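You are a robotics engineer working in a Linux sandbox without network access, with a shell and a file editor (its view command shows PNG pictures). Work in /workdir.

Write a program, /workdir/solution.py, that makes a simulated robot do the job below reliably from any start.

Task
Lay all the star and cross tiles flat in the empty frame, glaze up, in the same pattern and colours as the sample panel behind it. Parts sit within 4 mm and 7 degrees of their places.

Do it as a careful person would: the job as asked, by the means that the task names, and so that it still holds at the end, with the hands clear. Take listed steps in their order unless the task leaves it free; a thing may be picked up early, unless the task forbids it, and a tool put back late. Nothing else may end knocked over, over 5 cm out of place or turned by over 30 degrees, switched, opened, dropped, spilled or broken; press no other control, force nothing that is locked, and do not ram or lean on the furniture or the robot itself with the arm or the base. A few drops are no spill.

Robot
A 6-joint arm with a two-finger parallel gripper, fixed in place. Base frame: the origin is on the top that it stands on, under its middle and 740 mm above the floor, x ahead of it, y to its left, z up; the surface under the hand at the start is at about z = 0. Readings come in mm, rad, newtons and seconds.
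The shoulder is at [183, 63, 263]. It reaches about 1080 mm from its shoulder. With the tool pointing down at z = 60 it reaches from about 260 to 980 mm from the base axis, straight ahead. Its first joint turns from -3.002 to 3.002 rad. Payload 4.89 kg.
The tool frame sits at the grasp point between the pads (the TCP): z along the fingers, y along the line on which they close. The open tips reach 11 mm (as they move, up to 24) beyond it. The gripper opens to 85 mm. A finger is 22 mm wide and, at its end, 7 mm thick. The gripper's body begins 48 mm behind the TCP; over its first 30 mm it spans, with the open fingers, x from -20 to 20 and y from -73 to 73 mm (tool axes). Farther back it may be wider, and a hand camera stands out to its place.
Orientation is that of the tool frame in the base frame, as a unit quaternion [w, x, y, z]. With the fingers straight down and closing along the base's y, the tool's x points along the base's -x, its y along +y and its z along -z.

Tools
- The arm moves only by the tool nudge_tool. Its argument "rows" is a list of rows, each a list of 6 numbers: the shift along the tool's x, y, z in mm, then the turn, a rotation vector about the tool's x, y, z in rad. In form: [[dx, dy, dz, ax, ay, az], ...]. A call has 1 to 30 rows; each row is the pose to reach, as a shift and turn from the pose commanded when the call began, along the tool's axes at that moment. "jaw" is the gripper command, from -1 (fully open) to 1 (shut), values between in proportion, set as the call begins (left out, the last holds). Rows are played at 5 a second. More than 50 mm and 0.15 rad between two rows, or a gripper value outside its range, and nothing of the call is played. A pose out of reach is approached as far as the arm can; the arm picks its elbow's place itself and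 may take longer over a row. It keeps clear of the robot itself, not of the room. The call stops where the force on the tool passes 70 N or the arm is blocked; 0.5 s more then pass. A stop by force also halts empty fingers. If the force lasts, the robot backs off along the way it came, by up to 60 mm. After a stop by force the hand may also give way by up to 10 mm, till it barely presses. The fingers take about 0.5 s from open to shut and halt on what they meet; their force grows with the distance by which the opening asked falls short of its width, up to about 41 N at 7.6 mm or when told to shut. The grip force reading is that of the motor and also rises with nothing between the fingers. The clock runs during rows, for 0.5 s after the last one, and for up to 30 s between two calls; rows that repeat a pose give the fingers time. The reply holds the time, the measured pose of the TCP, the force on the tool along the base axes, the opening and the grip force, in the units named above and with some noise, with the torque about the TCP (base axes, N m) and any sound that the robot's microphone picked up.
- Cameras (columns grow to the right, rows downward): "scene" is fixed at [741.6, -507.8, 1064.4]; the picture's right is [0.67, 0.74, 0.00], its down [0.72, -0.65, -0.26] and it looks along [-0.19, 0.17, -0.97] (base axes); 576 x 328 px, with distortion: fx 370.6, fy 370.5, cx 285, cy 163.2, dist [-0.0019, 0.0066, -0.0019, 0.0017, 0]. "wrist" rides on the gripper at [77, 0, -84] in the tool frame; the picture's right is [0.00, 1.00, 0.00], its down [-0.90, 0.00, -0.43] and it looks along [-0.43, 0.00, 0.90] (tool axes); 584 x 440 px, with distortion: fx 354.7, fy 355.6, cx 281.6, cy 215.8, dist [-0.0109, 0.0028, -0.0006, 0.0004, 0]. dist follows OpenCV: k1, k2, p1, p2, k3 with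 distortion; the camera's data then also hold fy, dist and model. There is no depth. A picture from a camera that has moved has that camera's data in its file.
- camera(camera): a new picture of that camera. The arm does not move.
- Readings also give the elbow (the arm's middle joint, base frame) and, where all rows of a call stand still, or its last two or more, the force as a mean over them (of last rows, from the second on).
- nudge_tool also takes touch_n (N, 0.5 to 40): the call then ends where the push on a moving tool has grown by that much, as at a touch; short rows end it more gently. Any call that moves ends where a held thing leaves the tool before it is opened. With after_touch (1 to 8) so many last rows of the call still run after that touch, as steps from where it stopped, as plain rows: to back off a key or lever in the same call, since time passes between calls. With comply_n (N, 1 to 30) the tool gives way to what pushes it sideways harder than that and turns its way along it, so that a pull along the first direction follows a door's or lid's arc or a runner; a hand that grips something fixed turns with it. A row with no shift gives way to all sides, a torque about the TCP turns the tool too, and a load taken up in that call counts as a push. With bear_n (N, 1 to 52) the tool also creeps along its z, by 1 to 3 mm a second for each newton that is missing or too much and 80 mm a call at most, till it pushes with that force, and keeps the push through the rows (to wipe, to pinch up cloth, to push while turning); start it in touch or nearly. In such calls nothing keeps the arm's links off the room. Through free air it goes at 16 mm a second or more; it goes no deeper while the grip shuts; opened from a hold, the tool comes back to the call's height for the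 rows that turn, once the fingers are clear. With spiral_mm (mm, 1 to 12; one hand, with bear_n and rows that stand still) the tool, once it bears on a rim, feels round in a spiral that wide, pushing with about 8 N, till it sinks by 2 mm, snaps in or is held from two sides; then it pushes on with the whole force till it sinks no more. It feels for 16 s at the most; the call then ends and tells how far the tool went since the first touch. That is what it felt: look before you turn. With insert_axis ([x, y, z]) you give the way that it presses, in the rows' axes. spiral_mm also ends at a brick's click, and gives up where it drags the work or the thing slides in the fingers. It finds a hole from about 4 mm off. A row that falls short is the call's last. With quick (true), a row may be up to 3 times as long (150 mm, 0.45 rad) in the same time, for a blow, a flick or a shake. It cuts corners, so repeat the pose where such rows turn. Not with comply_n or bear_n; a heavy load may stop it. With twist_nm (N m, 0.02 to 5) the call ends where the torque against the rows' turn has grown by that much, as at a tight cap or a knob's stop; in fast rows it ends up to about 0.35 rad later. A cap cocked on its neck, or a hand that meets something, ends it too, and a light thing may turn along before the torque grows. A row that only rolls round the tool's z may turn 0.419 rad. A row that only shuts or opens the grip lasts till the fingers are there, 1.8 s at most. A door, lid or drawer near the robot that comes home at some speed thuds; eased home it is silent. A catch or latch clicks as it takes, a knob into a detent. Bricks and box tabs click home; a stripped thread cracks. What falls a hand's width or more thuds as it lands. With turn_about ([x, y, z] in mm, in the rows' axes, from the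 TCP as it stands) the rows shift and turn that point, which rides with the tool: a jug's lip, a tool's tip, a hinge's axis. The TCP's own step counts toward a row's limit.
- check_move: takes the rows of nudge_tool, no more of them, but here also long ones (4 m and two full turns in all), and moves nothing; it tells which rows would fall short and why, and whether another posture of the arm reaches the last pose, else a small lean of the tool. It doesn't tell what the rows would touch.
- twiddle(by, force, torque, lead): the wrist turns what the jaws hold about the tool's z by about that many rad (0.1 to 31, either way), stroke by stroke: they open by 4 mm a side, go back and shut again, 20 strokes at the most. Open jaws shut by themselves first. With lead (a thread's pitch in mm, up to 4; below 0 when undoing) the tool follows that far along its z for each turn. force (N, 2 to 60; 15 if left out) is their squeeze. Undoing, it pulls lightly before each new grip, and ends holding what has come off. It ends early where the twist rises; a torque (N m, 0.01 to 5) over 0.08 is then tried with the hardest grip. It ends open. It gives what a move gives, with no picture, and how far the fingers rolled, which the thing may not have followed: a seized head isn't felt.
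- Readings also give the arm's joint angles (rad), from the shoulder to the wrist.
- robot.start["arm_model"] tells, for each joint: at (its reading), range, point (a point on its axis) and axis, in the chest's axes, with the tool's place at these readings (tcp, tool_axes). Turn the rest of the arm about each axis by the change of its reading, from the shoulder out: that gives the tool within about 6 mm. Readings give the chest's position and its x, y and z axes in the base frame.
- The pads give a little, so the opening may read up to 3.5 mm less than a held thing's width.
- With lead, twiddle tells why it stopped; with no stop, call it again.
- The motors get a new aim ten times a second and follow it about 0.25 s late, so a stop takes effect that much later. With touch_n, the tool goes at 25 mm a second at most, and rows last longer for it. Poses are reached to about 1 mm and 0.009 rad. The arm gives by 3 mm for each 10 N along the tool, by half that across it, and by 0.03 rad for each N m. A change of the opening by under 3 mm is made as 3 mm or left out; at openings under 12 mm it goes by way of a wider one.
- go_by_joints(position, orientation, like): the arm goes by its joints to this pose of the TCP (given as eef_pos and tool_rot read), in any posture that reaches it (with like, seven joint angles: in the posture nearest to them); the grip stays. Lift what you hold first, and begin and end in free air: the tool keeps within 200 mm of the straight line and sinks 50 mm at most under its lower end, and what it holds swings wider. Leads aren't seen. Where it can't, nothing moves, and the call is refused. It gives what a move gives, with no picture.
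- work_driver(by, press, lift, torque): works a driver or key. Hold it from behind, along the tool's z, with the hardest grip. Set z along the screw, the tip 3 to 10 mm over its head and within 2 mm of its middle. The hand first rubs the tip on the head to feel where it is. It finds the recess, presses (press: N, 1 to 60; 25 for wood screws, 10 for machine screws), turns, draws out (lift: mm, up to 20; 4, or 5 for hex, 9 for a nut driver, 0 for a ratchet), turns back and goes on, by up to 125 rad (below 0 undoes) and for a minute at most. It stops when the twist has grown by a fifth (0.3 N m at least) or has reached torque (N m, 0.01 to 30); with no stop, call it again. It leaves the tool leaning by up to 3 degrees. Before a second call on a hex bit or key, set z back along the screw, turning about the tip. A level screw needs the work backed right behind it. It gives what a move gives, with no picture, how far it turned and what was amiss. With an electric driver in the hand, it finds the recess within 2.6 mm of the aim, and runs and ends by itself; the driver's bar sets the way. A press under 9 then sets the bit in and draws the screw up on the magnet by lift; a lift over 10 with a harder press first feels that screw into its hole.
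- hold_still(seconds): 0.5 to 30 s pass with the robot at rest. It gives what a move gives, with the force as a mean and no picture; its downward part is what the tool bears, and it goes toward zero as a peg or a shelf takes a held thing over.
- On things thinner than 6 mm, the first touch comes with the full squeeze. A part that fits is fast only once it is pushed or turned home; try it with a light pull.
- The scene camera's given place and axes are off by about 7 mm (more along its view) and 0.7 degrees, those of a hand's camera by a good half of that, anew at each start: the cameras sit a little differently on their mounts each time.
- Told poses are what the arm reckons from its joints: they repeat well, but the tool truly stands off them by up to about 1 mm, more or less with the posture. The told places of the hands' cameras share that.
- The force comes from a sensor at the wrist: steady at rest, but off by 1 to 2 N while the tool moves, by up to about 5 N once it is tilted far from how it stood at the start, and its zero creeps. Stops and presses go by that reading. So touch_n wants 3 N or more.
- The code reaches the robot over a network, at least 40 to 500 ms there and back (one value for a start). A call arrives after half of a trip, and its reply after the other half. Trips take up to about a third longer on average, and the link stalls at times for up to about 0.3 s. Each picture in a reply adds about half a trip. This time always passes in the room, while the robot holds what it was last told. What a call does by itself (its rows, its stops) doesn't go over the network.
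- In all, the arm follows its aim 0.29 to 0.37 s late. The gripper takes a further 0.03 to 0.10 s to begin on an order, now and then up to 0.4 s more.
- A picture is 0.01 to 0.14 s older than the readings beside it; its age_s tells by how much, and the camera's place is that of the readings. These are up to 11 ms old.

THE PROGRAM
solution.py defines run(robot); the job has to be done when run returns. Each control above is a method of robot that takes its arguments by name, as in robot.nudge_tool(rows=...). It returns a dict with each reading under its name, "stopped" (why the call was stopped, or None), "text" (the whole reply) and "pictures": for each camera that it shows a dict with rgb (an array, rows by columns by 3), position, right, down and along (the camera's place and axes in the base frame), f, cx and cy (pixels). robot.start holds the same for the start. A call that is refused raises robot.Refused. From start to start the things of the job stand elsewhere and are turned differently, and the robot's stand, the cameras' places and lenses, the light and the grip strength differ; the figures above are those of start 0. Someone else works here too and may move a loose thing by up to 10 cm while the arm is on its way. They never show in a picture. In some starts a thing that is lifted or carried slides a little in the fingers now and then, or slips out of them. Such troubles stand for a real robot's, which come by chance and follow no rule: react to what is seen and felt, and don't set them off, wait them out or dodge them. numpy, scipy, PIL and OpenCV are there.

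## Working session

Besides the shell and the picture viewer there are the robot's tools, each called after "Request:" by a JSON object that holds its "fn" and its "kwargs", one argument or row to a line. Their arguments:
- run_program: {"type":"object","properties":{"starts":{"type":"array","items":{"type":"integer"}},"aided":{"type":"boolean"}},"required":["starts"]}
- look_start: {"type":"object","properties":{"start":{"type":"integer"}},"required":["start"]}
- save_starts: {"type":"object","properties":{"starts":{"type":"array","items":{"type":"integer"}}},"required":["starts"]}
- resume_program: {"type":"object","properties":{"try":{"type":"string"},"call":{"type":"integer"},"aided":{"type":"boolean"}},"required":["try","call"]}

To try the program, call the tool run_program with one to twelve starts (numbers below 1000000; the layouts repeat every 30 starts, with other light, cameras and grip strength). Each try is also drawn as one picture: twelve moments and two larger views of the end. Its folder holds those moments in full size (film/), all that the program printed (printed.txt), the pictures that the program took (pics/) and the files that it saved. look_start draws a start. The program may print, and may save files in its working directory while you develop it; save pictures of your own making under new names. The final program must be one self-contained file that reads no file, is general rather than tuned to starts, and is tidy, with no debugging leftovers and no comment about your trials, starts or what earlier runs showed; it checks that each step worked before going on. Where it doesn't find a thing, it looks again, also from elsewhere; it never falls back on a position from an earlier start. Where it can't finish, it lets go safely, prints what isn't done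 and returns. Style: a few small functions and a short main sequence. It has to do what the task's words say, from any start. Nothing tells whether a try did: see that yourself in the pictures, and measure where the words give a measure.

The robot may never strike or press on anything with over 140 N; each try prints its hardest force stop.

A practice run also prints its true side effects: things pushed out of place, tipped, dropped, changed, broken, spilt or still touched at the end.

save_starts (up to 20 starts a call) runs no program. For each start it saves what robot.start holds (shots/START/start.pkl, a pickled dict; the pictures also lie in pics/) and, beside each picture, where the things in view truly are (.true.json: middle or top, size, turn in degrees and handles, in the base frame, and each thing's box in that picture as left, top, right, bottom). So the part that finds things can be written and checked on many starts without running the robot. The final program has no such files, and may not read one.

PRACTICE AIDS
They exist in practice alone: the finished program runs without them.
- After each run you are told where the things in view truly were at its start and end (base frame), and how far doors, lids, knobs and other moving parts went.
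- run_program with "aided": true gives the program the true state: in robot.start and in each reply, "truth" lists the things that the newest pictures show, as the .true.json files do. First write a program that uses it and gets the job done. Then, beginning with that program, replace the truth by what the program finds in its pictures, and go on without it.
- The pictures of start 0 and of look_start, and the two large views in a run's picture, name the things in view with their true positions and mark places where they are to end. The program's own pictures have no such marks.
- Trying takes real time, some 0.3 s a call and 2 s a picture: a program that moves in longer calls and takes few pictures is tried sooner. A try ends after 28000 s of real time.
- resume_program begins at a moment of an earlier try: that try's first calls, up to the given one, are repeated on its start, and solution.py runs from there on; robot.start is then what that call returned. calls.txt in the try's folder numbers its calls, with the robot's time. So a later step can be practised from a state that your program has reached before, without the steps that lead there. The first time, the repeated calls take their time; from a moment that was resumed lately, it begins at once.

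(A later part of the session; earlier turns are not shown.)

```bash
    """The ways to pick a tile up, best first; a direct one also allows laying it in its place."""
    others, plans = bench.solids(middle_of(tile), tile), []
    for grip in GRIPS[tile.kind]:
        for tilt, depth in [(0, grip.depth), (0, SHALLOW)] + [(tilt, DEEP) for tilt in TILTS]:
            hold = grip_pose(grip, tilt, depth)
            tools = np.array([T @ hold for T in turns_of(tile)])
            laying = room_cost(arm, [T @ hold for T in turns_of(place)], 25).min() if tilt == 0 else np.inf
            costs = grip.cost + room_cost(arm, tools, HOVER) + min(laying, 15) + 6 * abs(tilt) + 8 * (depth == SHALLOW)
            costs += 0.5 * abs(roll_of(tools) - roll_of(arm.tool[None]))
            for tool, cost in zip(tools, costs):
                for play in (12, 7) if cost < np.inf else ():
                    opening = min(grip.width + play, OPEN)
                    gap = finger_gap(tool, (grip.width, opening), others)
                    if gap > 1.5:
                        tight = 1.5 * max(5 - gap, 0) + (play < 10)
                        plans.append(Plan(cost + tight, tool, grip.width, opening, laying < 15))
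    return sorted(plans, key=lambda plan: plan.cost)


def look_closely(arm, bench, tile, place):
    """The tile as seen from just above, and from a second side unless it lies flat; None if it is gone."""
    point = middle_of(tile)
    hovers = [raised(plan.tool, HOVER) for plan in plan_grips(arm, bench, tile, place)[:4]]
    view = arm.look() if any(arm.travel(hover) for hover in hovers) else arm.aim(point, 220)
    if not observe(arm, bench, view, point, 150):
        return None
    alike = [t for t in bench.spare_tiles() if t.kind == tile.kind and spread(t.pose, tile.pose) < 25]
    tile = min(alike, key=lambda t: spread(t.pose, tile.pose), default=None)
    if tile is None or lies_flat(tile):
        return tile
    across = (view.eye - point) * [1, 1, 0]
    other = arm.aim(middle_of(tile), 220, 0.45 * across / max(norm(across), 1) - [0, 0, 1])
    bench.forget(tile)
    tile, quality = bench.refine([v for v in (view, other) if v], tile, (8, 5, 3, 2, 1, 1))
    bench.tiles += [tile] * int(quality > 0.55)
    return tile if quality > 0.55 else None


def pick(arm, bench, tile, place):
    """Picks a tile up.  Returns (plan, tile in the tool's axes) or None."""
    tile = look_closely(arm, bench, tile, place)
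    for plan in plan_grips(arm, bench, tile, place)[:12] if tile else ():
        above, off = raised(plan.tool, 20), difference(arm.tool, plan.tool)
        if (norm(off[3:]) > 0.3 or spread(arm.tool, above) > 30) and not arm.travel(raised(plan.tool, HOVER)):
            continue
        if not arm.can_reach(above, plan.tool):
            continue
        arm.follow(path(arm.tool, above, 15) + [above] * 2, plan.opening)
        if arm.settle(above, 1.2) and arm.lower(plan.tool, 0.9):
            arm.grip()
            if -4.5 < arm.opening - plan.width < (3 if plan.direct else 9):
                bench.forget(tile)
                return plan, Tile(tile.kind, inv(arm.tool) @ tile.pose)
        arm.rise(HOVER, plan.opening)
        break
    return None


def feel_held(arm, view, held):
    """The held tile's pose in the tool's axes as a view shows it, or None."""
    expected = Tile(held.kind, arm.tool @ held.pose)
    fits = [(*fit_tile([view], expected, sigmas, reaches), doubt) for sigmas, doubt in ((FLAT, 0), (FREE, 0.06))
            for reaches in ((3, 2, 1, 1), (9, 6, 4, 2, 1, 1))]
    tile, quality, _ = max(fits, key=lambda option: option[1] - option[2])
    return Tile(held.kind, inv(arm.tool) @ tile.pose) if quality > 0.6 else None


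def best_landing(arm, bench, held, targets, extra=0.0):
    """Of these poses for the held tile, the best to let go at: (the pose, the tool's pose), or None."""
    tools = np.array([T @ inv(held.pose) for T in targets])
    costs = extra + room_cost(arm, tools, 25) + 0.5 * abs(roll_of(tools) - roll_of(arm.tool[None]))
    options = []
    for k in [k for k in np.argsort(costs) if costs[k] < np.inf][:8]:
        lift = max(1.0, finger_lift(tools[k], (arm.opening, arm.opening + 8), bench.solids(targets[k][:3, 3])))
        options.append((costs[k] + lift, targets[k], raised(tools[k], lift)))
    return min(options, key=lambda option: option[0])[1:] if options else None


def carry(arm, bench, held, target):
    """Carries the held tile to just above a pose; False where that failed."""
    height = max([CARRY] + [outline_of(t)[:, 2].max() + THICK + 10 for t in bench.tiles])
    above = raised(target, height - target[2, 3]) @ inv(held.pose)
    return arm.travel(above, above[2, 3] + 40 * slope(arm.tool @ held.pose)) and arm.holds()


def let_go(arm, bench, held):
    bench.tiles.append(Tile(held.kind, arm.tool @ held.pose))
    arm.rise(30, arm.opening + 8)


def lay(arm, bench, held, index):
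    """Lays the held tile in its place.  Returns the tile as it is held where that can't be done."""
    for _ in range(4):
        landing = best_landing(arm, bench, held, turns_of(bench.place(index))) if arm.holds() else None
        if landing is None or not carry(arm, bench, held, landing[0]):
            break
        view = arm.look()
        seen = feel_held(arm, view, held)
        if seen is None:
            break
        held = seen
        outline = outline_of(Tile(held.kind, arm.tool @ held.pose))
        view.hide(np.vstack([outline + [0, 0, 1], outline - [0, 0, THICK]]))
        if not keep_frame(arm, bench, view):
            continue
        landing = best_landing(arm, bench, held, turns_of(bench.place(index)))
        if landing is None or slope(landing[1]) > 15 * DEG:
            break
        target, tool = landing
        if norm(difference(arm.tool, tool)[3:]) > 0.3:
            continue
        if arm.settle(raised(tool, LAID + THICK + 4 - (tool @ held.pose)[2, 3]), 0.9):
            arm.lower(tool, 0.6)
        if arm.holds() and arm.tool[2, 3] - tool[2, 3] < 3:
            let_go(arm, bench, Tile(held.kind, inv(arm.tool) @ target))
            return None
        arm.rise(20)
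    return held


def free_spots(bench):
    """Level poses on the bare table among the things of the job, where the arm works at ease."""
    spots = [raised(bench.frame @ level(x, y), THICK) for x in range(-330, 331, 30) for y in range(-230, 171, 30)]
    middles = np.array([middle_of(t)[:2] for t in bench.tiles] + [bench.frame[:2, 3]])
    return [T for T in spots if not bench.in_frame(T[:3, 3], 70) and 340 < norm(T[:2, 3] - SHOULDER_AXIS[:2]) < 830
            and norm(middles - T[:2, 3], axis=1).min() > 105]


def set_aside(arm, bench, held):
    """Puts the held tile down on a free spot of the table, to be picked up afresh."""
    here, centre = arm.tool @ held.pose, level(*OUTLINE[held.kind].mean(0))
    spots = sorted(free_spots(bench), key=lambda T: spread(T, here))[:40]
    targets = [T @ level(yaw=yaw) @ inv(centre) for T in spots for yaw in np.arange(0, 360, 30) * DEG]
    landing = best_landing(arm, bench, held, targets, np.array([spread(T, here) / 100 for T in targets]))
    if landing is not None and carry(arm, bench, held, landing[0]):
        arm.lower(landing[1], 1.5)
        if arm.holds():
            let_go(arm, bench, held)
    elif arm.holds():
        raise Stuck("there is no way to put a tile down")


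# ---------------------------------------------------------------- the job

def next_move(bench, tried):
    """(tile, place index) to go on with: strays in the frame first, then crosses, then the stars between them."""
    moves, open_places = [], bench.open_places()
    for tile in bench.spare_tiles():
        tries = sum(t.kind == tile.kind and spread(t.pose, tile.pose) < 10 for t in tried)
        stray = bench.in_frame(middle_of(tile), 10)
        for index in open_places if tries < 5 else ():
            distance = norm(middle_of(tile) - middle_of(bench.place(index)))
            if tile.kind == bench.pattern[index].kind:
                rank = (tries // 3, not stray, -round(middle_of(tile)[2] / 5) * stray, tile.kind in STARS, tries // 2,
                        round(spread(tile.pose, bench.frame)), distance if stray else -distance)
                moves.append((rank, tile, index))
    return min(moves, key=lambda move: move[0])[1:] if moves else None


def move_tile(arm, bench, tile, index):
    """One try at bringing a tile to its place, and a look at what came of it."""
    point, picked = middle_of(tile), pick(arm, bench, tile, bench.place(index))
    if picked is not None:
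        plan, held = picked
        held = lay(arm, bench, held, index) if plan.direct else held
        if held is None:
            point = middle_of(bench.place(index))
            arm.travel(level(*(point - 15 * arm.tool[:3, 0] - arm.tool[:3, 3])[:2], 85 - arm.tool[2, 3]) @ arm.tool)
            observe(arm, bench, arm.look(), point, 150)
        elif arm.holds():
            set_aside(arm, bench, held)
        point = arm.tool[:3, 3]
    look_for(arm, bench, point)


def inspect(arm, bench):
    """Measures the tiles in the frame from two sides."""
    for _ in range(3):
        point = raised(bench.frame, LAID)[:3, 3]
        views = [arm.aim(point, 270, bench.frame[:3, :3] @ (lean, 0, -1)) for lean in (0.3, -0.3)]
        views = [view for view in views if view is not None]
        if views and keep_frame(arm, bench, views[-1]):
            bench.recheck(views)
            return
    raise Stuck("the frame can't be looked at")


def lay_panel(arm, bench):
    """Brings tile after tile to its place, till a last look shows nothing more that can be done."""
    tried, sought, inspected = [], None, False
    while len(tried) < 70:
        if bench.missing() and bench.missing() != sought:
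            survey(arm, bench)
            sought = bench.missing()
        move = next_move(bench, tried)
        if move is not None:
            tried.append(move[0])
            move_tile(arm, bench, *move)
            inspected = False
        elif not inspected:
            inspect(arm, bench)
            sought, inspected = None, True
        else:
            return


def withdraw(arm):
    """Sets down whatever is still held and takes the hand clear."""
    if arm.holds():
        arm.follow(path(arm.tool, raised(arm.tool, 20 - arm.tool[2, 3]), 3), touch_n=4)
        arm.rise(30, arm.opening + 8)
    if arm.tool[2, 3] < 120:
        arm.rise(140 - arm.tool[2, 3])


def report(bench):
    if bench is None or not bench.pattern:
        print("Not done: no tile was laid.")
    elif bench.open_places(1):
        print("Not done: tiles not in place:", ", ".join(bench.pattern[k].kind for k in bench.open_places(1)))
    else:
        print("All tiles lie in the frame as in the sample.")


def run(robot):
    arm, bench = Arm(robot), None
    try:
        bench = Bench(find_frame(arm))
        read_sample(arm, bench)
        lay_panel(arm, bench)
    except (Stuck, robot.Refused) as reason:
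        print("Stopped:", reason)
    withdraw(arm)
    report(bench)
EOF
python3 - <<'EOF'
def sub(path, old, new, count=1):
    s=open(path).read()
    assert old in s, (path, old)
    open(path,'w').write(s.replace(old,new,count))
sub('/workdir/src/p1_things.py','from functools import lru_cache\n','from copy import deepcopy\nfrom functools import lru_cache\n')
sub('/workdir/src/p1_things.py','LAID = FLOOR + THICK\n','LAID = FLOOR + THICK\nTOLERANCE = (4.0, 7 * DEG)\n')
p='/workdir/src/dev_tail.py'
s=open(p).read()
a=s.index('_wrap("look_for"'); b=s.index('def _strip')
s=s[:a]+'''_look_for = look_for
def look_for(arm, b, p):
    was = dict(b.missing()); _look_for(arm, b, p)
    if was: _log("LOOK_FOR", p, was, "->", dict(b.missing()), [_d(t) for t in b.spare_tiles() if norm((t.pose[:3, 3] - p)[:2]) < 150])
_wrap("keep_frame", lambda r, arm, b, v: r or _log("FRAME REFOUND", b.frame[:3, 3], round(heading(b.frame) / DEG, 2)))
_wrap("look_closely", lambda r, arm, b, t, p: (r is not None and lies_flat(r) and spread(r.pose, t.pose) < 3) or _log("CLOSE", _d(t), "->", _d(r)))
_wrap("pick", lambda r, arm, b, t, p: _log("pick", _d(t), "FAILED" if r is None else f"cost {r[0].cost:.1f} w {r[0].width} got {arm.opening} tilt {slope(r[0].tool)/DEG:.0f} direct {r[0].direct}"))
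_wrap("feel_held", lambda r, arm, v, h: _log("  held", "NONE" if r is None else difference(h.pose, r.pose) * [1, 1, 1, 57.3, 57.3, 57.3], arm.opening))
_wrap("lay", lambda r, arm, b, h, i: r is None or _log("  LAY FAILED", i, arm.opening))
_wrap("set_aside", lambda r, arm, b, h: _log("  set aside", _d(b.tiles[-1])))
_wrap("move_tile", lambda r, arm, b, t, i: _log("  ->", i, "OPEN" if i in b.open_places() else "ok", _state(b, i)))
_wrap("inspect", lambda r, arm, b: _log("inspect", b.open_places(), _state(b)))
'''+s[b:]
s=s.replace('''def _state(b):
    out = []
    for k in range(len(b.pattern)):''','''def _state(b, only=None):
    out = []
    for k in range(len(b.pattern)):''').replace('''out.append(f"{k}:{d:.1f}/{a/DEG:.1f}")''','''out += [f"{k}:{d:.1f}/{a/DEG:.1f}" + ("" if lies_flat(c[0]) else "!")] * int(only in (None, k) or d > 2)''')
open(p,'w').write(s)
EOF
./build.sh && cat > my/t9.py <<'EOF'
import sys,time; sys.path.insert(0,'/workdir/my')
from t3 import *
DEG=m.DEG
mt,fr,q=m.calibrate([view(c,mount=np.eye(4)) for c in (2,4,6,8)],m.level(545,-230,0,.02)); print(fr[:3,3],q)
mt=m.pose([-1.22,-3.06,-10.14],np.array([-10.37,6.17,.79])/1e3); fr=m.level(541.52,-232.62,0,.24*DEG)
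b=m.Bench(fr); b.pattern=m.CROSS_PLACES+[m.Tile(k,T) for k,T in zip(['white','yellow','blue','blue','yellow','white'],m.STAR_PLACES)]
b.sample=m.spot_panel(view(11,mount=mt),m.sample_guesses(fr)[0]); print(m.difference(fr,b.sample))
for c,p in zip((13,15,17,19,21),m.ROUND):
    t=time.time(); v=view(c,mount=mt); m.observe(None,b,v,m.apply(fr,(*p,14)),300); print(c,len(b.tiles),dict(b.missing()),round(time.time()-t,1))
for t in b.tiles: print(m._d(t))
real=list(b.tiles)+[b.place(k) for k in range(18)]
for c in list(P)[::2]:
    v=view(c,mount=mt); b.tiles=[]
    centre=v.eye+(v.told[:3,2]*.7+[0,0,-.3])*v.eye[2]
    b.discover(v,centre,220)
    bad=[t for t in b.tiles if not any(r.kind==t.kind and m.norm(m.middle_of(r)-m.middle_of(t))<7 for r in real)]
    good=[m.fit_tile([v],t,m.FLAT,(1,))[1] for t in b.tiles if not any(t is x for x in bad)]
    print(c,len(b.tiles),np.round(min(good+[1]),2),[(m._d(t),round(float(m.fit_tile([v],t,m.FLAT,(1,))[1]),2)) for t in bad],flush=True)
EOF
time python3 my/t9.py
```

```text
[0 0s] calib [ -1.43  -3.39 -10.44 -11.06   6.77   3.93] [ 541.49 -232.58    0.  ] 0.07 0.98 4
[ 541.49 -232.58    0.  ] 0.9780821917808219
[-10.26 312.02 132.42   1.08  -0.01  -0.01]
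13 7 {'corner': 2, 'edge': 1, 'cross': 2, 'white': 2, 'yellow': 2, 'blue': 2} 1.6
15 10 {'corner': 2, 'white': 2, 'yellow': 2, 'blue': 2} 1.5
17 13 {'white': 2, 'yellow': 2, 'blue': 1} 0.9
19 16 {'yellow': 1, 'blue': 1} 0.6
21 18 {} 0.4
edge@[ 903.99 -151.43   14.  ] y10.5 s0.0
edge@[ 750.39 -250.21   14.  ] y-9.8 s0.0
edge@[ 740.94 -153.6    14.  ] y-4.8 s0.0
edge@[830.07 -52.71  14.  ] y-74.3 s0.0
edge@[734.87 -45.73  14.  ] y8.7 s0.0
corner@[ 556.73 -103.99   14.  ] y14.0 s0.0
corner@[612.73 -98.35  14.  ] y-6.4 s0.0
cross@[ 880.19 -316.06   14.  ] y74.4 s0.0
cross@[ 747.35 -364.95   14.  ] y14.2 s0.0
edge@[ 856.56 -236.87   14.  ] y17.4 s0.0
blue@[313.87 -83.11  14.  ] y9.5 s0.0
corner@[393.05 -60.17  14.  ] y-16.1 s0.0
corner@[ 483.31 -114.57   14.  ] y12.4 s0.0
yellow@[201.49 -49.    14.  ] y36.4 s0.0
white@[ 305.35 -247.05   14.  ] y17.5 s0.0
white@[ 187.26 -187.9    14.  ] y-2.9 s0.0
blue@[ 186.8  -333.71   14.  ] y38.2 s0.0
yellow@[ 328.29 -372.78   14.  ] y34.3 s0.0
2 4 0.86 []
6 2 0.93 []
11 0 1 []
15 5 0.91 []
19 5 0.89 []
23 2 0.95 []
34 1 0.99 []
42 1 1 [('corner@[ 661.51 -314.85   52.76] y90.7 s1.1', 0.85)]
55 2 1 [('corner@[ 647.6  -417.21   14.  ] y90.8 s0.0', 0.91), ('corner@[ 664.15 -315.59   55.68] y89.1 s0.3', 0.96)]
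63 2 0.94 []
74 2 0.98 []
83 1 1 [('corner@[ 421.09 -152.3    54.87] y-89.0 s1.5', 0.89)]
91 2 0.96 []
99 2 0.95 [('edge@[ 502.86 -313.23   53.38] y0.2 s0.3', 0.96)]
109 1 1.0 []
122 4 0.92 []
130 3 0.97 [('edge@[ 581.03 -311.87   55.5 ] y0.1 s0.6', 0.95)]
138 1 1.0 []
154 4 0.86 []
160 4 0.89 []
165 3 0.96 []
173 1 1 [('edge@[ 582.11 -150.63   54.72] y-179.7 s0.3', 0.97)]
181 4 0.85 []
187 4 0.83 []
193 4 0.84 []
199 4 0.83 []
205 4 0.84 []
211 4 0.84 []
217 4 0.84 []
223 4 0.84 []
231 3 0.99 [('edge@[ 582.83 -230.08   51.67] y-89.7 s1.3', 0.74)]
238 1 0.99 []
250 2 0.98 []
258 2 0.78 []
267 1 0.99 []
283 2 0.86 []
291 1 0.99 []
307 2 1.0 [('white@[ 462.01 -270.22   54.15] y-0.3 s0.3', 0.95)]
315 1 0.99 []
331 4 0.98 []
342 1 1 [('yellow@[ 330.2  -222.29   14.  ] y30.1 s0.0', 0.99)]
353 6 0.92 []
357 15 0.86 [('corner@[ 501.34 -310.95   30.  ] y90.4 s0.0', 0.79)]
361 13 0.87 []
365 14 0.85 []
real	0m49.003s
user	0m48.769s
sys	0m0.500s
```

Request:
{"fn": "run_program", "kwargs": {
  "starts": [0,2,4,9]
}}

```text
start 0: the program ran to its end; ended at 665 s after 319 calls; force stops 0; side effects: none; picture: runs/007_start0/film.png
truly, at the start (base frame, mm): tile frame middle [542.0, -233.0, 13.0], turned 0.0 degrees; corner tile middle [417.0, -47.0, 7.0], turned -16.0 degrees; corner tile middle [498.0, -92.0, 7.0], turned 12.0 degrees; corner tile middle [571.0, -81.0, 7.0], turned 14.0 degrees; corner tile middle [634.0, -82.0, 7.0], turned -7.0 degrees; edge tile middle [754.0, -231.0, 7.0], turned -10.0 degrees; edge tile middle [743.0, -134.0, 7.0], turned -5.0 degrees; edge tile middle [732.0, -27.0, 7.0], turned 9.0 degrees; edge tile middle [851.0, -218.0, 7.0], turned 17.0 degrees; edge tile middle [900.0, -132.0, 7.0], turned 11.0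 degrees; edge tile middle [849.0, -48.0, 7.0], turned -74.0 degrees; white star tile middle [187.0, -188.0, 7.0], turned -3.0 degrees; yellow star tile middle [328.0, -373.0, 7.0], turned -11.0 degrees; blue star tile middle [314.0, -84.0, 7.0], turned 9.0 degrees; blue star tile middle [187.0, -334.0, 7.0], turned -7.0 degrees; yellow star tile middle [201.0, -49.0, 7.0], turned -9.0 degrees
truly, at the end (base frame, mm): tile frame middle [542.0, -233.0, 13.0], turned 0.0 degrees; corner tile middle [642.0, -173.0, 23.0], turned -180.0 degrees; corner tile middle [643.0, -292.0, 23.0], turned 90.0 degrees; corner tile middle [442.0, -293.0, 23.0], turned 1.0 degrees; corner tile middle [441.0, -173.0, 23.0], turned -90.0 degrees; edge tile middle [443.0, -234.0, 23.0], turned -89.0 degrees; edge tile middle [502.0, -293.0, 23.0], turned 1.0 degrees; edge tile middle [583.0, -292.0, 23.0], turned 0.0 degrees; edge tile middle [501.0, -174.0, 23.0], turned -180.0 degrees; edge tile middle [642.0, -232.0, 23.0], turned 90.0 degrees; edge tile middle [581.0, -173.0, 23.0], turned -180.0 degrees; white star tile middle [462.0, -274.0, 23.0], turned 0.0 degrees; yellow star tile middle [542.0, -193.0, 23.0], turned 45.0 degrees; blue star tile middle [622.0, -272.0, 23.0], turned 45.0 degrees; blue star tile middle [461.0, -193.0, 23.0], turned 46.0 degrees; yellow star tile middle [543.0, -273.0, 23.0], turned 1.0 degrees
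irect True
[165 348s]   held [-0.2 -1.   0.   0.  -0.   0.5] 21.1
[173 362s]   -> 7 ok 7:0.9/0.2
[179 376s] pick cross@[ 880.2 -316.    14. ] y74.6 s0.0 cost 0.0 w 52.3 got 51.6 tilt 0 direct True
[181 379s]   held [ 1.3 -0.1  0.  -0.   0.  -0.2] 51.6
[187 390s]   -> 11 ok 11:0.4/0.3
[193 405s] pick edge@[ 903.7 -151.    14. ] y10.6 s0.0 cost 0.0 w 21.4 got 21.1 tilt 0 direct True
[196 415s]   held [-0.6 -0.7  0.   0.  -0.   0.2] 21.1
[202 427s]   -> 6 ok 6:0.6/0.0
[208 440s] pick white@[ 305.2 -246.8   14. ] y17.6 s0.0 cost 0.0 w 68.2 got 68.4 tilt 0 direct True
[210 443s]   held [-0.2 -0.9  0.   0.   0.   0. ] 68.4
[215 452s]   -> 17 ok 17:1.1/0.2
[222 467s] pick yellow@[ 328.5 -372.7   14. ] y34.4 s0.0 cost 0.0 w 68.2 got 67.9 tilt 0 direct True
[224 470s]   held [-0.4 -0.8  0.   0.   0.   0.4] 67.9
[231 482s]   -> 16 ok 5:2.2/0.0 9:2.1/0.2 16:1.3/0.0
[238 496s] pick blue@[313.4 -83.6  14. ] y9.6 s0.0 cost 16.2 w 68.2 got 69.1 tilt 10 direct False
[241 506s]   set aside blue@[ 331.2 -223.4   15. ] y0.1 s0.2
[241 506s]   -> 14 OPEN 5:2.2/0.0 9:2.1/0.2
[247 517s] pick blue@[ 331.2 -223.4   15. ] y0.1 s0.2 cost 0.0 w 68.2 got 68.4 tilt 0 direct True
[249 520s]   held [ 0.1 -0.7  0.   0.   0.  -0. ] 68.4
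[255 531s]   -> 14 ok 9:2.1/0.2 14:1.2/0.1
[261 544s] pick white@[ 186.9 -187.8   14. ] y-2.9 s0.0 cost 22.1 w 68.2 got 71.3 tilt 26 direct False
[264 554s]   set aside white@[ 301.3 -255.2   15.3] y0.6 s0.1
[264 554s]   -> 12 OPEN 9:2.1/0.2
[270 565s] pick white@[ 301.3 -255.2   15.3] y0.6 s0.1 cost 0.0 w 68.2 got 68.4 tilt 0 direct True
[272 568s]   held [ 0.1 -0.7  0.   0.   0.  -0.1] 68.4
[277 578s]   -> 12 ok 12:0.6/0.2
[283 590s] pick blue@[ 186.7 -333.8   14. ] y38.3 s0.0 cost 0.0 w 68.2 got 67.9 tilt 0 direct True
[285 594s]   held [-0.5 -0.4  0.   0.   0.  -0.3] 67.9
[291 605s]   -> 15 ok 15:0.6/0.3
[298 622s] pick yellow@[200.9 -48.8  14. ] y36.6 s0.0 cost 19.0 w 68.2 got 71.3 tilt 38 direct False
[301 632s]   set aside yellow@[ 331.5 -223.4   15.4] y30.2 s0.1
[301 632s]   -> 13 OPEN 
[307 644s] pick yellow@[ 331.5 -223.4   15.4] y30.2 s0.1 cost 0.0 w 68.2 got 67.9 tilt 0 direct True
[309 647s]   held [ 0.   0.2  0.  -0.  -0.  -0.1] 67.9
[315 658s]   -> 13 ok 13:0.4/0.3
[319 664s] inspect [] 0:1.0/0.4 1:0.5/0.3 2:1.3/0.1 3:0.2/0.2 4:0.6/0.6 5:0.8/0.2 6:0.6/0.0 7:1.1/0.1 8:1.3/0.2 9:0.9/0.7 10:1.7/0.2 11:0.3/0.4 12:0.7/0.2 13:0.4/0.3 14:0.7/0.2 15:1.2/0.4 16:0.4/0.0 17:0.9/0.1
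All tiles lie in the frame as in the sample.
[319 664s] real 416 cpu 18

start 2: the program ran to its end; ended at 698 s after 454 calls; force stops 0; side effects: none; picture: runs/007_start2/film.png
truly, at the start (base frame, mm): tile frame middle [278.0, -537.0, 13.0], turned -94.0 degrees; corner tile middle [433.0, -427.0, 7.0], turned -64.0 degrees; corner tile middle [470.0, -502.0, 7.0], turned -103.0 degrees; corner tile middle [428.0, -581.0, 7.0], turned -78.0 degrees; corner tile middle [427.0, -654.0, 7.0], turned -88.0 degrees; edge tile middle [313.0, -739.0, 7.0], turned -83.0 degrees; edge tile middle [377.0, -740.0, 7.0], turned -100.0 degrees; edge tile middle [500.0, -744.0, 7.0], turned -107.0 degrees; edge tile middle [266.0, -901.0, 7.0], turned -74.0 degrees; edge tile middle [374.0, -872.0, 7.0], turned -115.0 degrees; edge tile middle [511.0, -864.0, 7.0], turned -68.0 degrees; white star tile middle [302.0, -191.0, 7.0], turned -84.0 degrees; yellow star tile middle [200.0, -318.0, 7.0], turned -106.0 degrees; blue star tile middle [458.0, -345.0, 7.0], turned -86.0 degrees; blue star tile middle [190.0, -161.0, 7.0], turned -103.0 degrees; yellow star tile middle [448.0, -178.0, 7.0], turned -68.0 degrees
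truly, at the end (base frame, mm): tile frame middle [278.0, -537.0, 13.0], turned -94.0 degrees; corner tile middle [211.0, -632.0, 23.0], turned -4.0 degrees; corner tile middle [330.0, -641.0, 23.0], turned 86.0 degrees; corner tile middle [226.0, -431.0, 23.0], turned -94.0 degrees; corner tile middle [346.0, -442.0, 23.0], turned 174.0 degrees; edge tile middle [285.0, -437.0, 23.0], turned 176.0 degrees; edge tile middle [220.0, -490.0, 23.0], turned -94.0 degrees; edge tile middle [216.0, -572.0, 23.0], turned -94.0 degrees; edge tile middle [332.0, -581.0, 23.0], turned 86.0 degrees; edge tile middle [340.0, -502.0, 23.0], turned 85.0 degrees; edge tile middle [271.0, -637.0, 23.0], turned -3.0 degrees; white star tile middle [244.0, -453.0, 23.0], turned -94.0 degrees; yellow star tile middle [317.0, -539.0, 23.0], turned -95.0 degrees; blue star tile middle [232.0, -614.0, 23.0], turned -139.0 degrees; blue star tile middle [325.0, -460.0, 23.0], turned -95.0 degrees; yellow star tile middle [238.0, -533.0, 23.0], turned -94.0 degrees
0
[375 588s] FRAME REFOUND [ 277.  -536.4   -0. ] -94.35
[375 588s]   LAY FAILED 13 68.0
[378 597s]   set aside yellow@[ 362.7 -332.2   15.1] y25.8 s0.2
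[378 597s]   -> 13 OPEN 7:2.6/0.2
[384 605s] pick yellow@[ 362.7 -332.2   15.1] y25.8 s0.2 cost 0.0 w 68.2 got 68.3 tilt 0 direct True
[386 607s]   held [-0.7 -0.7  0.  -0.  -0.  -0.1] 68.3
[388 610s] FRAME REFOUND [ 277.3 -536.5   -0. ] -94.35
[390 612s]   held [-0. -0.  0. -0. -0. -0.] 68.0
[392 614s] FRAME REFOUND [ 277.4 -536.5   -0. ] -94.35
[394 617s]   held [-0. -0.  0. -0. -0. -0.] 68.0
[396 619s] FRAME REFOUND [ 277.3 -536.4   -0. ] -94.34
[398 621s]   held [ 0.  0.  0. -0. -0.  0.] 68.0
[400 624s] FRAME REFOUND [ 277.3 -536.5   -0. ] -94.35
[400 624s]   LAY FAILED 13 68.0
[403 632s]   set aside yellow@[ 363.  -332.5   15.1] y25.3 s0.0
[403 632s]   -> 13 OPEN 7:2.6/0.2
[410 641s] pick yellow@[ 363.  -332.5   15.1] y25.3 s0.0 cost 0.0 w 68.2 got 68.0 tilt 0 direct True
[412 643s]   held [-0.7 -0.1  0.  -0.  -0.  -0. ] 68.0
[414 646s] FRAME REFOUND [ 277.3 -536.3   -0. ] -94.34
[416 648s]   held [-0. -0.  0. -0. -0. -0.] 68.0
[418 650s] FRAME REFOUND [ 277.2 -536.3   -0. ] -94.34
[420 653s]   held [-0.  0.  0. -0. -0.  0.] 68.0
[422 655s] FRAME REFOUND [ 277.4 -536.3   -0. ] -94.34
[424 657s]   held [-0.  0.  0. -0. -0. -0.] 68.0
[426 660s] FRAME REFOUND [ 277.5 -536.5   -0. ] -94.34
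[426 660s]   LAY FAILED 13 68.0
[429 668s]   set aside yellow@[ 363.8 -333.1   15.2] y25.3 s0.3
[429 668s]   -> 13 OPEN 7:2.6/0.2
[435 676s] pick yellow@[ 363.8 -333.1   15.2] y25.3 s0.3 cost 0.0 w 68.2 got 68.0 tilt 0 direct True
[437 679s]   held [-0.9  0.   0.  -0.  -0.  -0.1] 68.0
[439 681s] FRAME REFOUND [ 277.3 -536.5   -0. ] -94.33
[441 683s]   held [-0.1  0.1 -2.3 -0.  -0.3  0. ] 68.0
[443 686s] FRAME REFOUND [ 277.7 -536.2   -0. ] -94.35
[445 688s]   held [-0. -0. -0.  0. -0. -0.] 68.0
[447 690s] FRAME REFOUND [ 277.3 -536.3   -0. ] -94.34
[448 693s] STOP stopped in row 7: the held thing left the tool; the commanded pose is now the measured one [237.9, -535.1, 66.2] [0.4, -0.2, 0.0] 0.0
[448 693s]   LAY FAILED 13 0.0
[450 695s] LOOK_FOR [ 237.9 -535.1   66.2] {'yellow': 1} -> {} []
[450 695s]   -> 13 ok 4:2.5/0.1 7:2.4/0.5 13:0.9/0.7
[454 698s] inspect [] 0:0.7/0.4 1:0.6/0.7 2:0.9/0.4 3:0.9/0.9 4:2.6/0.1 5:1.0/0.4 6:1.0/1.1 7:2.4/0.5 8:1.2/0.9 9:0.3/0.0 10:0.3/1.1 11:0.5/0.3 12:0.6/0.0 13:1.1/0.6 14:0.8/0.1 15:0.8/0.6 16:1.4/0.5 17:0.7/0.2
All tiles lie in the frame as in the sample.
[454 698s] real 485 cpu 24

start 4: the program ran to its end; ended at 536 s after 332 calls; force stops 0; side effects: none; picture: runs/007_start4/film.png
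truly, at the start (base frame, mm): tile frame middle [533.0, -269.0, 13.0], turned 2.0 degrees; corner tile middle [424.0, -64.0, 7.0], turned -15.0 degrees; corner tile middle [503.0, -87.0, 7.0], turned -135.0 degrees; corner tile middle [648.0, -129.0, 7.0], turned 7.0 degrees; corner tile middle [589.0, -40.0, 7.0], turned -35.0 degrees; edge tile middle [744.0, -220.0, 7.0], turned 8.0 degrees; edge tile middle [756.0, -128.0, 7.0], turned -11.0 degrees; edge tile middle [757.0, -22.0, 7.0], turned 14.0 degrees; edge tile middle [852.0, -226.0, 7.0], turned -8.0 degrees; edge tile middle [892.0, -116.0, 7.0], turned 19.0 degrees; edge tile middle [862.0, -37.0, 7.0], turned 13.0 degrees; white star tile middle [205.0, -186.0, 7.0], turned 2.0 degrees; yellow star tile middle [313.0, -351.0, 7.0], turned -24.0 degrees; blue star tile middle [322.0, -55.0, 7.0], turned 18.0 degrees; blue star tile middle [173.0, -289.0, 7.0], turned -11.0 degrees; yellow star tile middle [205.0, -82.0, 7.0], turned 5.0 degrees
truly, at the end (base frame, mm): tile frame middle [533.0, -269.0, 13.0], turned 2.0 degrees; corner tile middle [633.0, -205.0, 23.0], turned -178.0 degrees; corner tile middle [636.0, -326.0, 23.0], turned 93.0 degrees; corner tile middle [430.0, -212.0, 23.0], turned -89.0 degrees; corner tile middle [435.0, -334.0, 23.0], turned 2.0 degrees; edge tile middle [433.0, -273.0, 23.0], turned -88.0 degrees; edge tile middle [497.0, -332.0, 23.0], turned 2.0 degrees; edge tile middle [577.0, -328.0, 23.0], turned 2.0 degrees; edge tile middle [491.0, -211.0, 23.0], turned -177.0 degrees; edge tile middle [570.0, -207.0, 23.0], turned -177.0 degrees; edge tile middle [634.0, -265.0, 23.0], turned 92.0 degrees; white star tile middle [456.0, -312.0, 23.0], turned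 2.0 degrees; yellow star tile middle [532.0, -229.0, 23.0], turned 3.0 degrees; blue star tile middle [615.0, -306.0, 23.0], turned 48.0 degrees; blue star tile middle [454.0, -233.0, 23.0], turned 48.0 degrees; yellow star tile middle [537.0, -310.0, 23.0], turned 2.0 degrees
1.4 got 21.1 tilt 0 direct True
[188 311s]   held [-0.4 -0.5  0.   0.  -0.   0.4] 21.1
[194 320s]   -> 7 ok 2:2.1/2.0 7:0.7/0.4
[201 333s] pick edge@[866.8 -55.4  14. ] y13.6 s0.0 cost 0.0 w 21.4 got 21.7 tilt 0 direct True
[204 343s]   held [-0.7 -0.1  0.   0.  -0.  -0.2] 21.7
[209 351s]   -> 6 ok 6:0.7/0.1
[215 360s] pick white@[ 319.3 -184.3   14. ] y16.4 s0.0 cost 0.0 w 68.2 got 68.5 tilt 0 direct True
[217 363s]   held [-0.2 -0.3  0.   0.   0.   0.4] 68.5
[220 367s] STOP stopped in row 6: the force on the tool changed by as much as was asked; the commanded pose now lies on the ro [613.1, -224.6, 55.4] [0.6, -0.3, 1.0] 68.5
[223 369s]   held [ 0. -0.  0.  0.  0.  0.] 68.5
[230 378s]   -> 17 ok 17:1.3/0.3
[236 388s] pick yellow@[ 313.8 -350.5   14. ] y20.9 s0.0 cost 0.0 w 68.2 got 67.9 tilt 0 direct True
[238 390s]   held [-0.1 -0.1  0.   0.   0.   0.2] 67.9
[244 398s]   -> 16 ok 16:1.5/0.6
[250 408s] pick blue@[321.6 -55.7  14. ] y18.5 s0.0 cost 16.0 w 68.2 got 70.1 tilt 10 direct False
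[253 416s]   set aside blue@[ 321.6 -237.6   15.1] y2.4 s0.1
[253 416s]   -> 14 OPEN 
[259 424s] pick blue@[ 321.6 -237.6   15.1] y2.4 s0.1 cost 0.0 w 68.2 got 68.5 tilt 0 direct True
[261 427s]   held [-0.2 -0.8  0.   0.   0.   0.1] 68.5
[267 435s]   -> 14 ok 14:0.5/0.3
[273 444s] pick white@[ 205.3 -186.6   14. ] y2.3 s0.0 cost 17.5 w 68.2 got 71.3 tilt 18 direct False
[276 452s]   set aside white@[ 293.1 -270.1   15. ] y2.3 s0.4
[276 452s]   -> 12 OPEN 
[282 461s] pick white@[ 293.1 -270.1   15. ] y2.3 s0.4 cost 0.0 w 68.2 got 67.9 tilt 0 direct True
[284 463s]   held [-0.8 -0.6  0.   0.   0.  -0. ] 67.9
[290 470s]   -> 12 ok 12:1.3/0.3
[296 480s] pick blue@[ 173.4 -289.5   14. ] y34.7 s0.0 cost 13.0 w 68.2 got 68.8 tilt 0 direct True
[298 482s]   held [-0.8  0.9  0.   0.  -0.  -0.1] 68.8
[304 491s]   -> 15 ok 15:1.5/0.2
[311 505s] pick yellow@[205.2 -82.3  14. ] y5.1 s0.0 cost 19.0 w 68.2 got 71.3 tilt 38 direct False
[314 513s]   set aside yellow@[ 322.6 -238.    14.9] y2.1 s0.4
[314 513s]   -> 13 OPEN 
[320 522s] pick yellow@[ 322.6 -238.    14.9] y2.1 s0.4 cost 0.0 w 68.2 got 68.5 tilt 0 direct True
[322 524s]   held [ 0.4  0.6  0.  -0.  -0.   0.1] 68.5
[328 532s]   -> 13 ok 13:2.4/0.0
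[332 536s] inspect [] 0:0.2/0.5 1:0.3/0.8 2:1.0/0.1 3:0.7/0.8 4:1.1/0.2 5:0.6/0.2 6:1.1/0.2 7:1.1/0.7 8:0.5/0.0 9:0.3/0.3 10:1.3/0.3 11:0.5/0.4 12:1.3/0.1 13:2.1/0.1 14:0.6/0.3 15:1.5/0.3 16:0.9/0.7 17:1.2/0.1
All tiles lie in the frame as in the sample.
[332 536s] real 361 cpu 19

start 9: the program ran to its end; ended at 1083 s after 744 calls; force stops 0; side effects: none; picture: runs/007_start9/film.png
truly, at the start (base frame, mm): tile frame middle [184.0, 566.0, 13.0], turned 45.0 degrees; corner tile middle [9.0, 603.0, 7.0], turned 41.0 degrees; corner tile middle [28.0, 677.0, 7.0], turned 24.0 degrees; corner tile middle [107.0, 682.0, 7.0], turned 37.0 degrees; corner tile middle [113.0, 762.0, 7.0], turned 55.0 degrees; edge tile middle [344.0, 715.0, 7.0], turned 25.0 degrees; edge tile middle [279.0, 795.0, 7.0], turned 57.0 degrees; edge tile middle [184.0, 817.0, 7.0], turned 41.0 degrees; edge tile middle [431.0, 823.0, 7.0], turned 75.0 degrees; edge tile middle [351.0, 874.0, 7.0], turned 37.0 degrees; edge tile middle [208.0, 974.0, 7.0], turned 27.0 degrees; white star tile middle [-73.0, 354.0, 7.0], turned 49.0 degrees; yellow star tile middle [103.0, 356.0, 7.0], turned 38.0 degrees; blue star tile middle [-80.0, 526.0, 7.0], turned 55.0 degrees; blue star tile middle [1.0, 270.0, 7.0], turned 30.0 degrees; yellow star tile middle [-193.0, 573.0, 7.0], turned 105.0 degrees
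truly, at the end (base frame, mm): tile frame middle [184.0, 566.0, 13.0], turned 45.0 degrees; corner tile middle [298.0, 595.0, 23.0], turned 135.0 degrees; corner tile middle [213.0, 680.0, 23.0], turned -135.0 degrees; corner tile middle [156.0, 453.0, 23.0], turned 45.0 degrees; corner tile middle [71.0, 538.0, 23.0], turned -45.0 degrees; edge tile middle [114.0, 495.0, 23.0], turned -45.0 degrees; edge tile middle [113.0, 580.0, 23.0], turned -135.0 degrees; edge tile middle [199.0, 496.0, 23.0], turned 45.0 degrees; edge tile middle [169.0, 638.0, 23.0], turned -135.0 degrees; edge tile middle [255.0, 552.0, 23.0], turned 45.0 degrees; edge tile middle [255.0, 637.0, 23.0], turned 135.0 degrees; white star tile middle [157.0, 482.0, 23.0], turned 45.0 degrees; yellow star tile middle [156.0, 596.0, 23.0], turned 45.0 degrees; blue star tile middle [269.0, 596.0, 23.0], turned 46.0 degrees; blue star tile middle [1.0, 270.0, 7.0], turned 30.0 degrees; yellow star tile middle [305.0, 743.0, 7.0], turned 45.0 degrees
FOUND [185.1 567.   -0. ] 44.93
[616 895s]   held [-0.  0.  0.  0.  0. -0.] 67.9
[618 898s] FRAME REFOUND [185.1 566.7  -0. ] 44.95
[618 898s]   LAY FAILED 13 67.9
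[621 907s]   set aside yellow@[304.6 743.7  15.5] y-45.1 s0.1
[629 916s] LOOK_FOR [305.2 742.5  56.6] {'blue': 1} -> {'blue': 1} ['yellow@[305.2 744.6  14. ] y-45.2 s0.0']
[629 916s]   -> 13 OPEN 0:2.9/0.6 4:2.1/0.5 12:2.5/0.1 14:2.6/0.7 16:2.4/0.1 17:2.1/0.0
[636 927s] pick yellow@[305.2 744.6  14. ] y-45.2 s0.0 cost 0.0 w 68.2 got 68.6 tilt 0 direct True
[638 930s]   held [ 0.5 -0.4  0.   0.   0.  -0.5] 68.6
[640 932s] FRAME REFOUND [185. 567.  -0.] 44.95
[642 935s]   held [-0.  0.  0. -0.  0. -0.] 68.6
[644 938s] FRAME REFOUND [185.  566.7  -0. ] 44.93
[646 940s]   held [-0.  0.  0. -0.  0.  0.] 68.6
[648 943s] FRAME REFOUND [185.  566.8  -0. ] 44.94
[650 946s]   held [ 0.  0.  0. -0.  0. -0.] 68.6
[652 948s] FRAME REFOUND [184.9 566.5  -0. ] 44.92
[652 948s]   LAY FAILED 13 68.6
[655 957s]   set aside yellow@[305.4 742.9  15. ] y-45.0 s0.3
[663 968s] LOOK_FOR [305.3 743.8  55.2] {'blue': 1} -> {'blue': 1} ['yellow@[305.6 744.3  14. ] y-45.0 s0.0']
[663 968s]   -> 13 OPEN 0:2.9/0.6 4:2.1/0.5 12:2.5/0.1 14:2.8/0.7 16:2.4/0.1 17:2.3/0.1
[669 977s] pick yellow@[305.6 744.3  14. ] y-45.0 s0.0 cost 0.0 w 68.2 got 68.2 tilt 0 direct True
[671 980s]   held [ 0.3 -0.5  0.  -0.   0.  -0.1] 68.2
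[673 982s] FRAME REFOUND [184.9 566.6  -0. ] 44.93
[675 985s]   held [-0. -0.  0. -0.  0. -0.] 67.9
[677 987s] FRAME REFOUND [184.9 566.8  -0. ] 44.94
[679 990s]   held [-0. -0.  0. -0.  0.  0.] 67.9
[681 993s] FRAME REFOUND [184.9 566.6  -0. ] 44.93
[683 995s]   held [-0.  0.  0. -0.  0. -0.] 67.9
[685 998s] FRAME REFOUND [185.  566.5  -0. ] 44.94
[685 998s]   LAY FAILED 13 67.9
[688 1007s]   set aside yellow@[304.9 742.8  14.7] y-44.7 s0.5
[696 1017s] LOOK_FOR [305.5 743.1  55.3] {'blue': 1} -> {'blue': 1} ['yellow@[305.5 744.1  14. ] y-44.8 s0.0']
[696 1017s]   -> 13 OPEN 0:2.9/0.6 4:2.1/0.5 12:2.5/0.1 14:2.9/0.7 16:2.4/0.1 17:2.5/0.0
[700 1021s] inspect [13, 15] 0:1.9/0.7 1:0.9/0.5 2:0.4/0.2 3:1.3/0.3 4:0.9/0.3 5:0.6/0.2 6:1.2/0.5 7:1.1/0.1 8:0.3/0.3 9:0.5/0.3 10:1.4/0.5 11:0.7/0.8 12:1.6/0.2 14:2.1/0.7 16:2.1/0.1 17:1.9/0.0
[736 1073s] LOOK_FOR [135.3 517.   -0. ] {'blue': 1} -> {'blue': 1} []
[744 1082s] LOOK_FOR [234.1 616.4  -0. ] {'blue': 1} -> {'blue': 1} ['yellow@[306.  743.8  14. ] y-44.7 s0.0']
[744 1082s] survey 17 {'blue': 1}
Not done: tiles not in place: yellow, blue
[744 1082s] real 804 cpu 55
```

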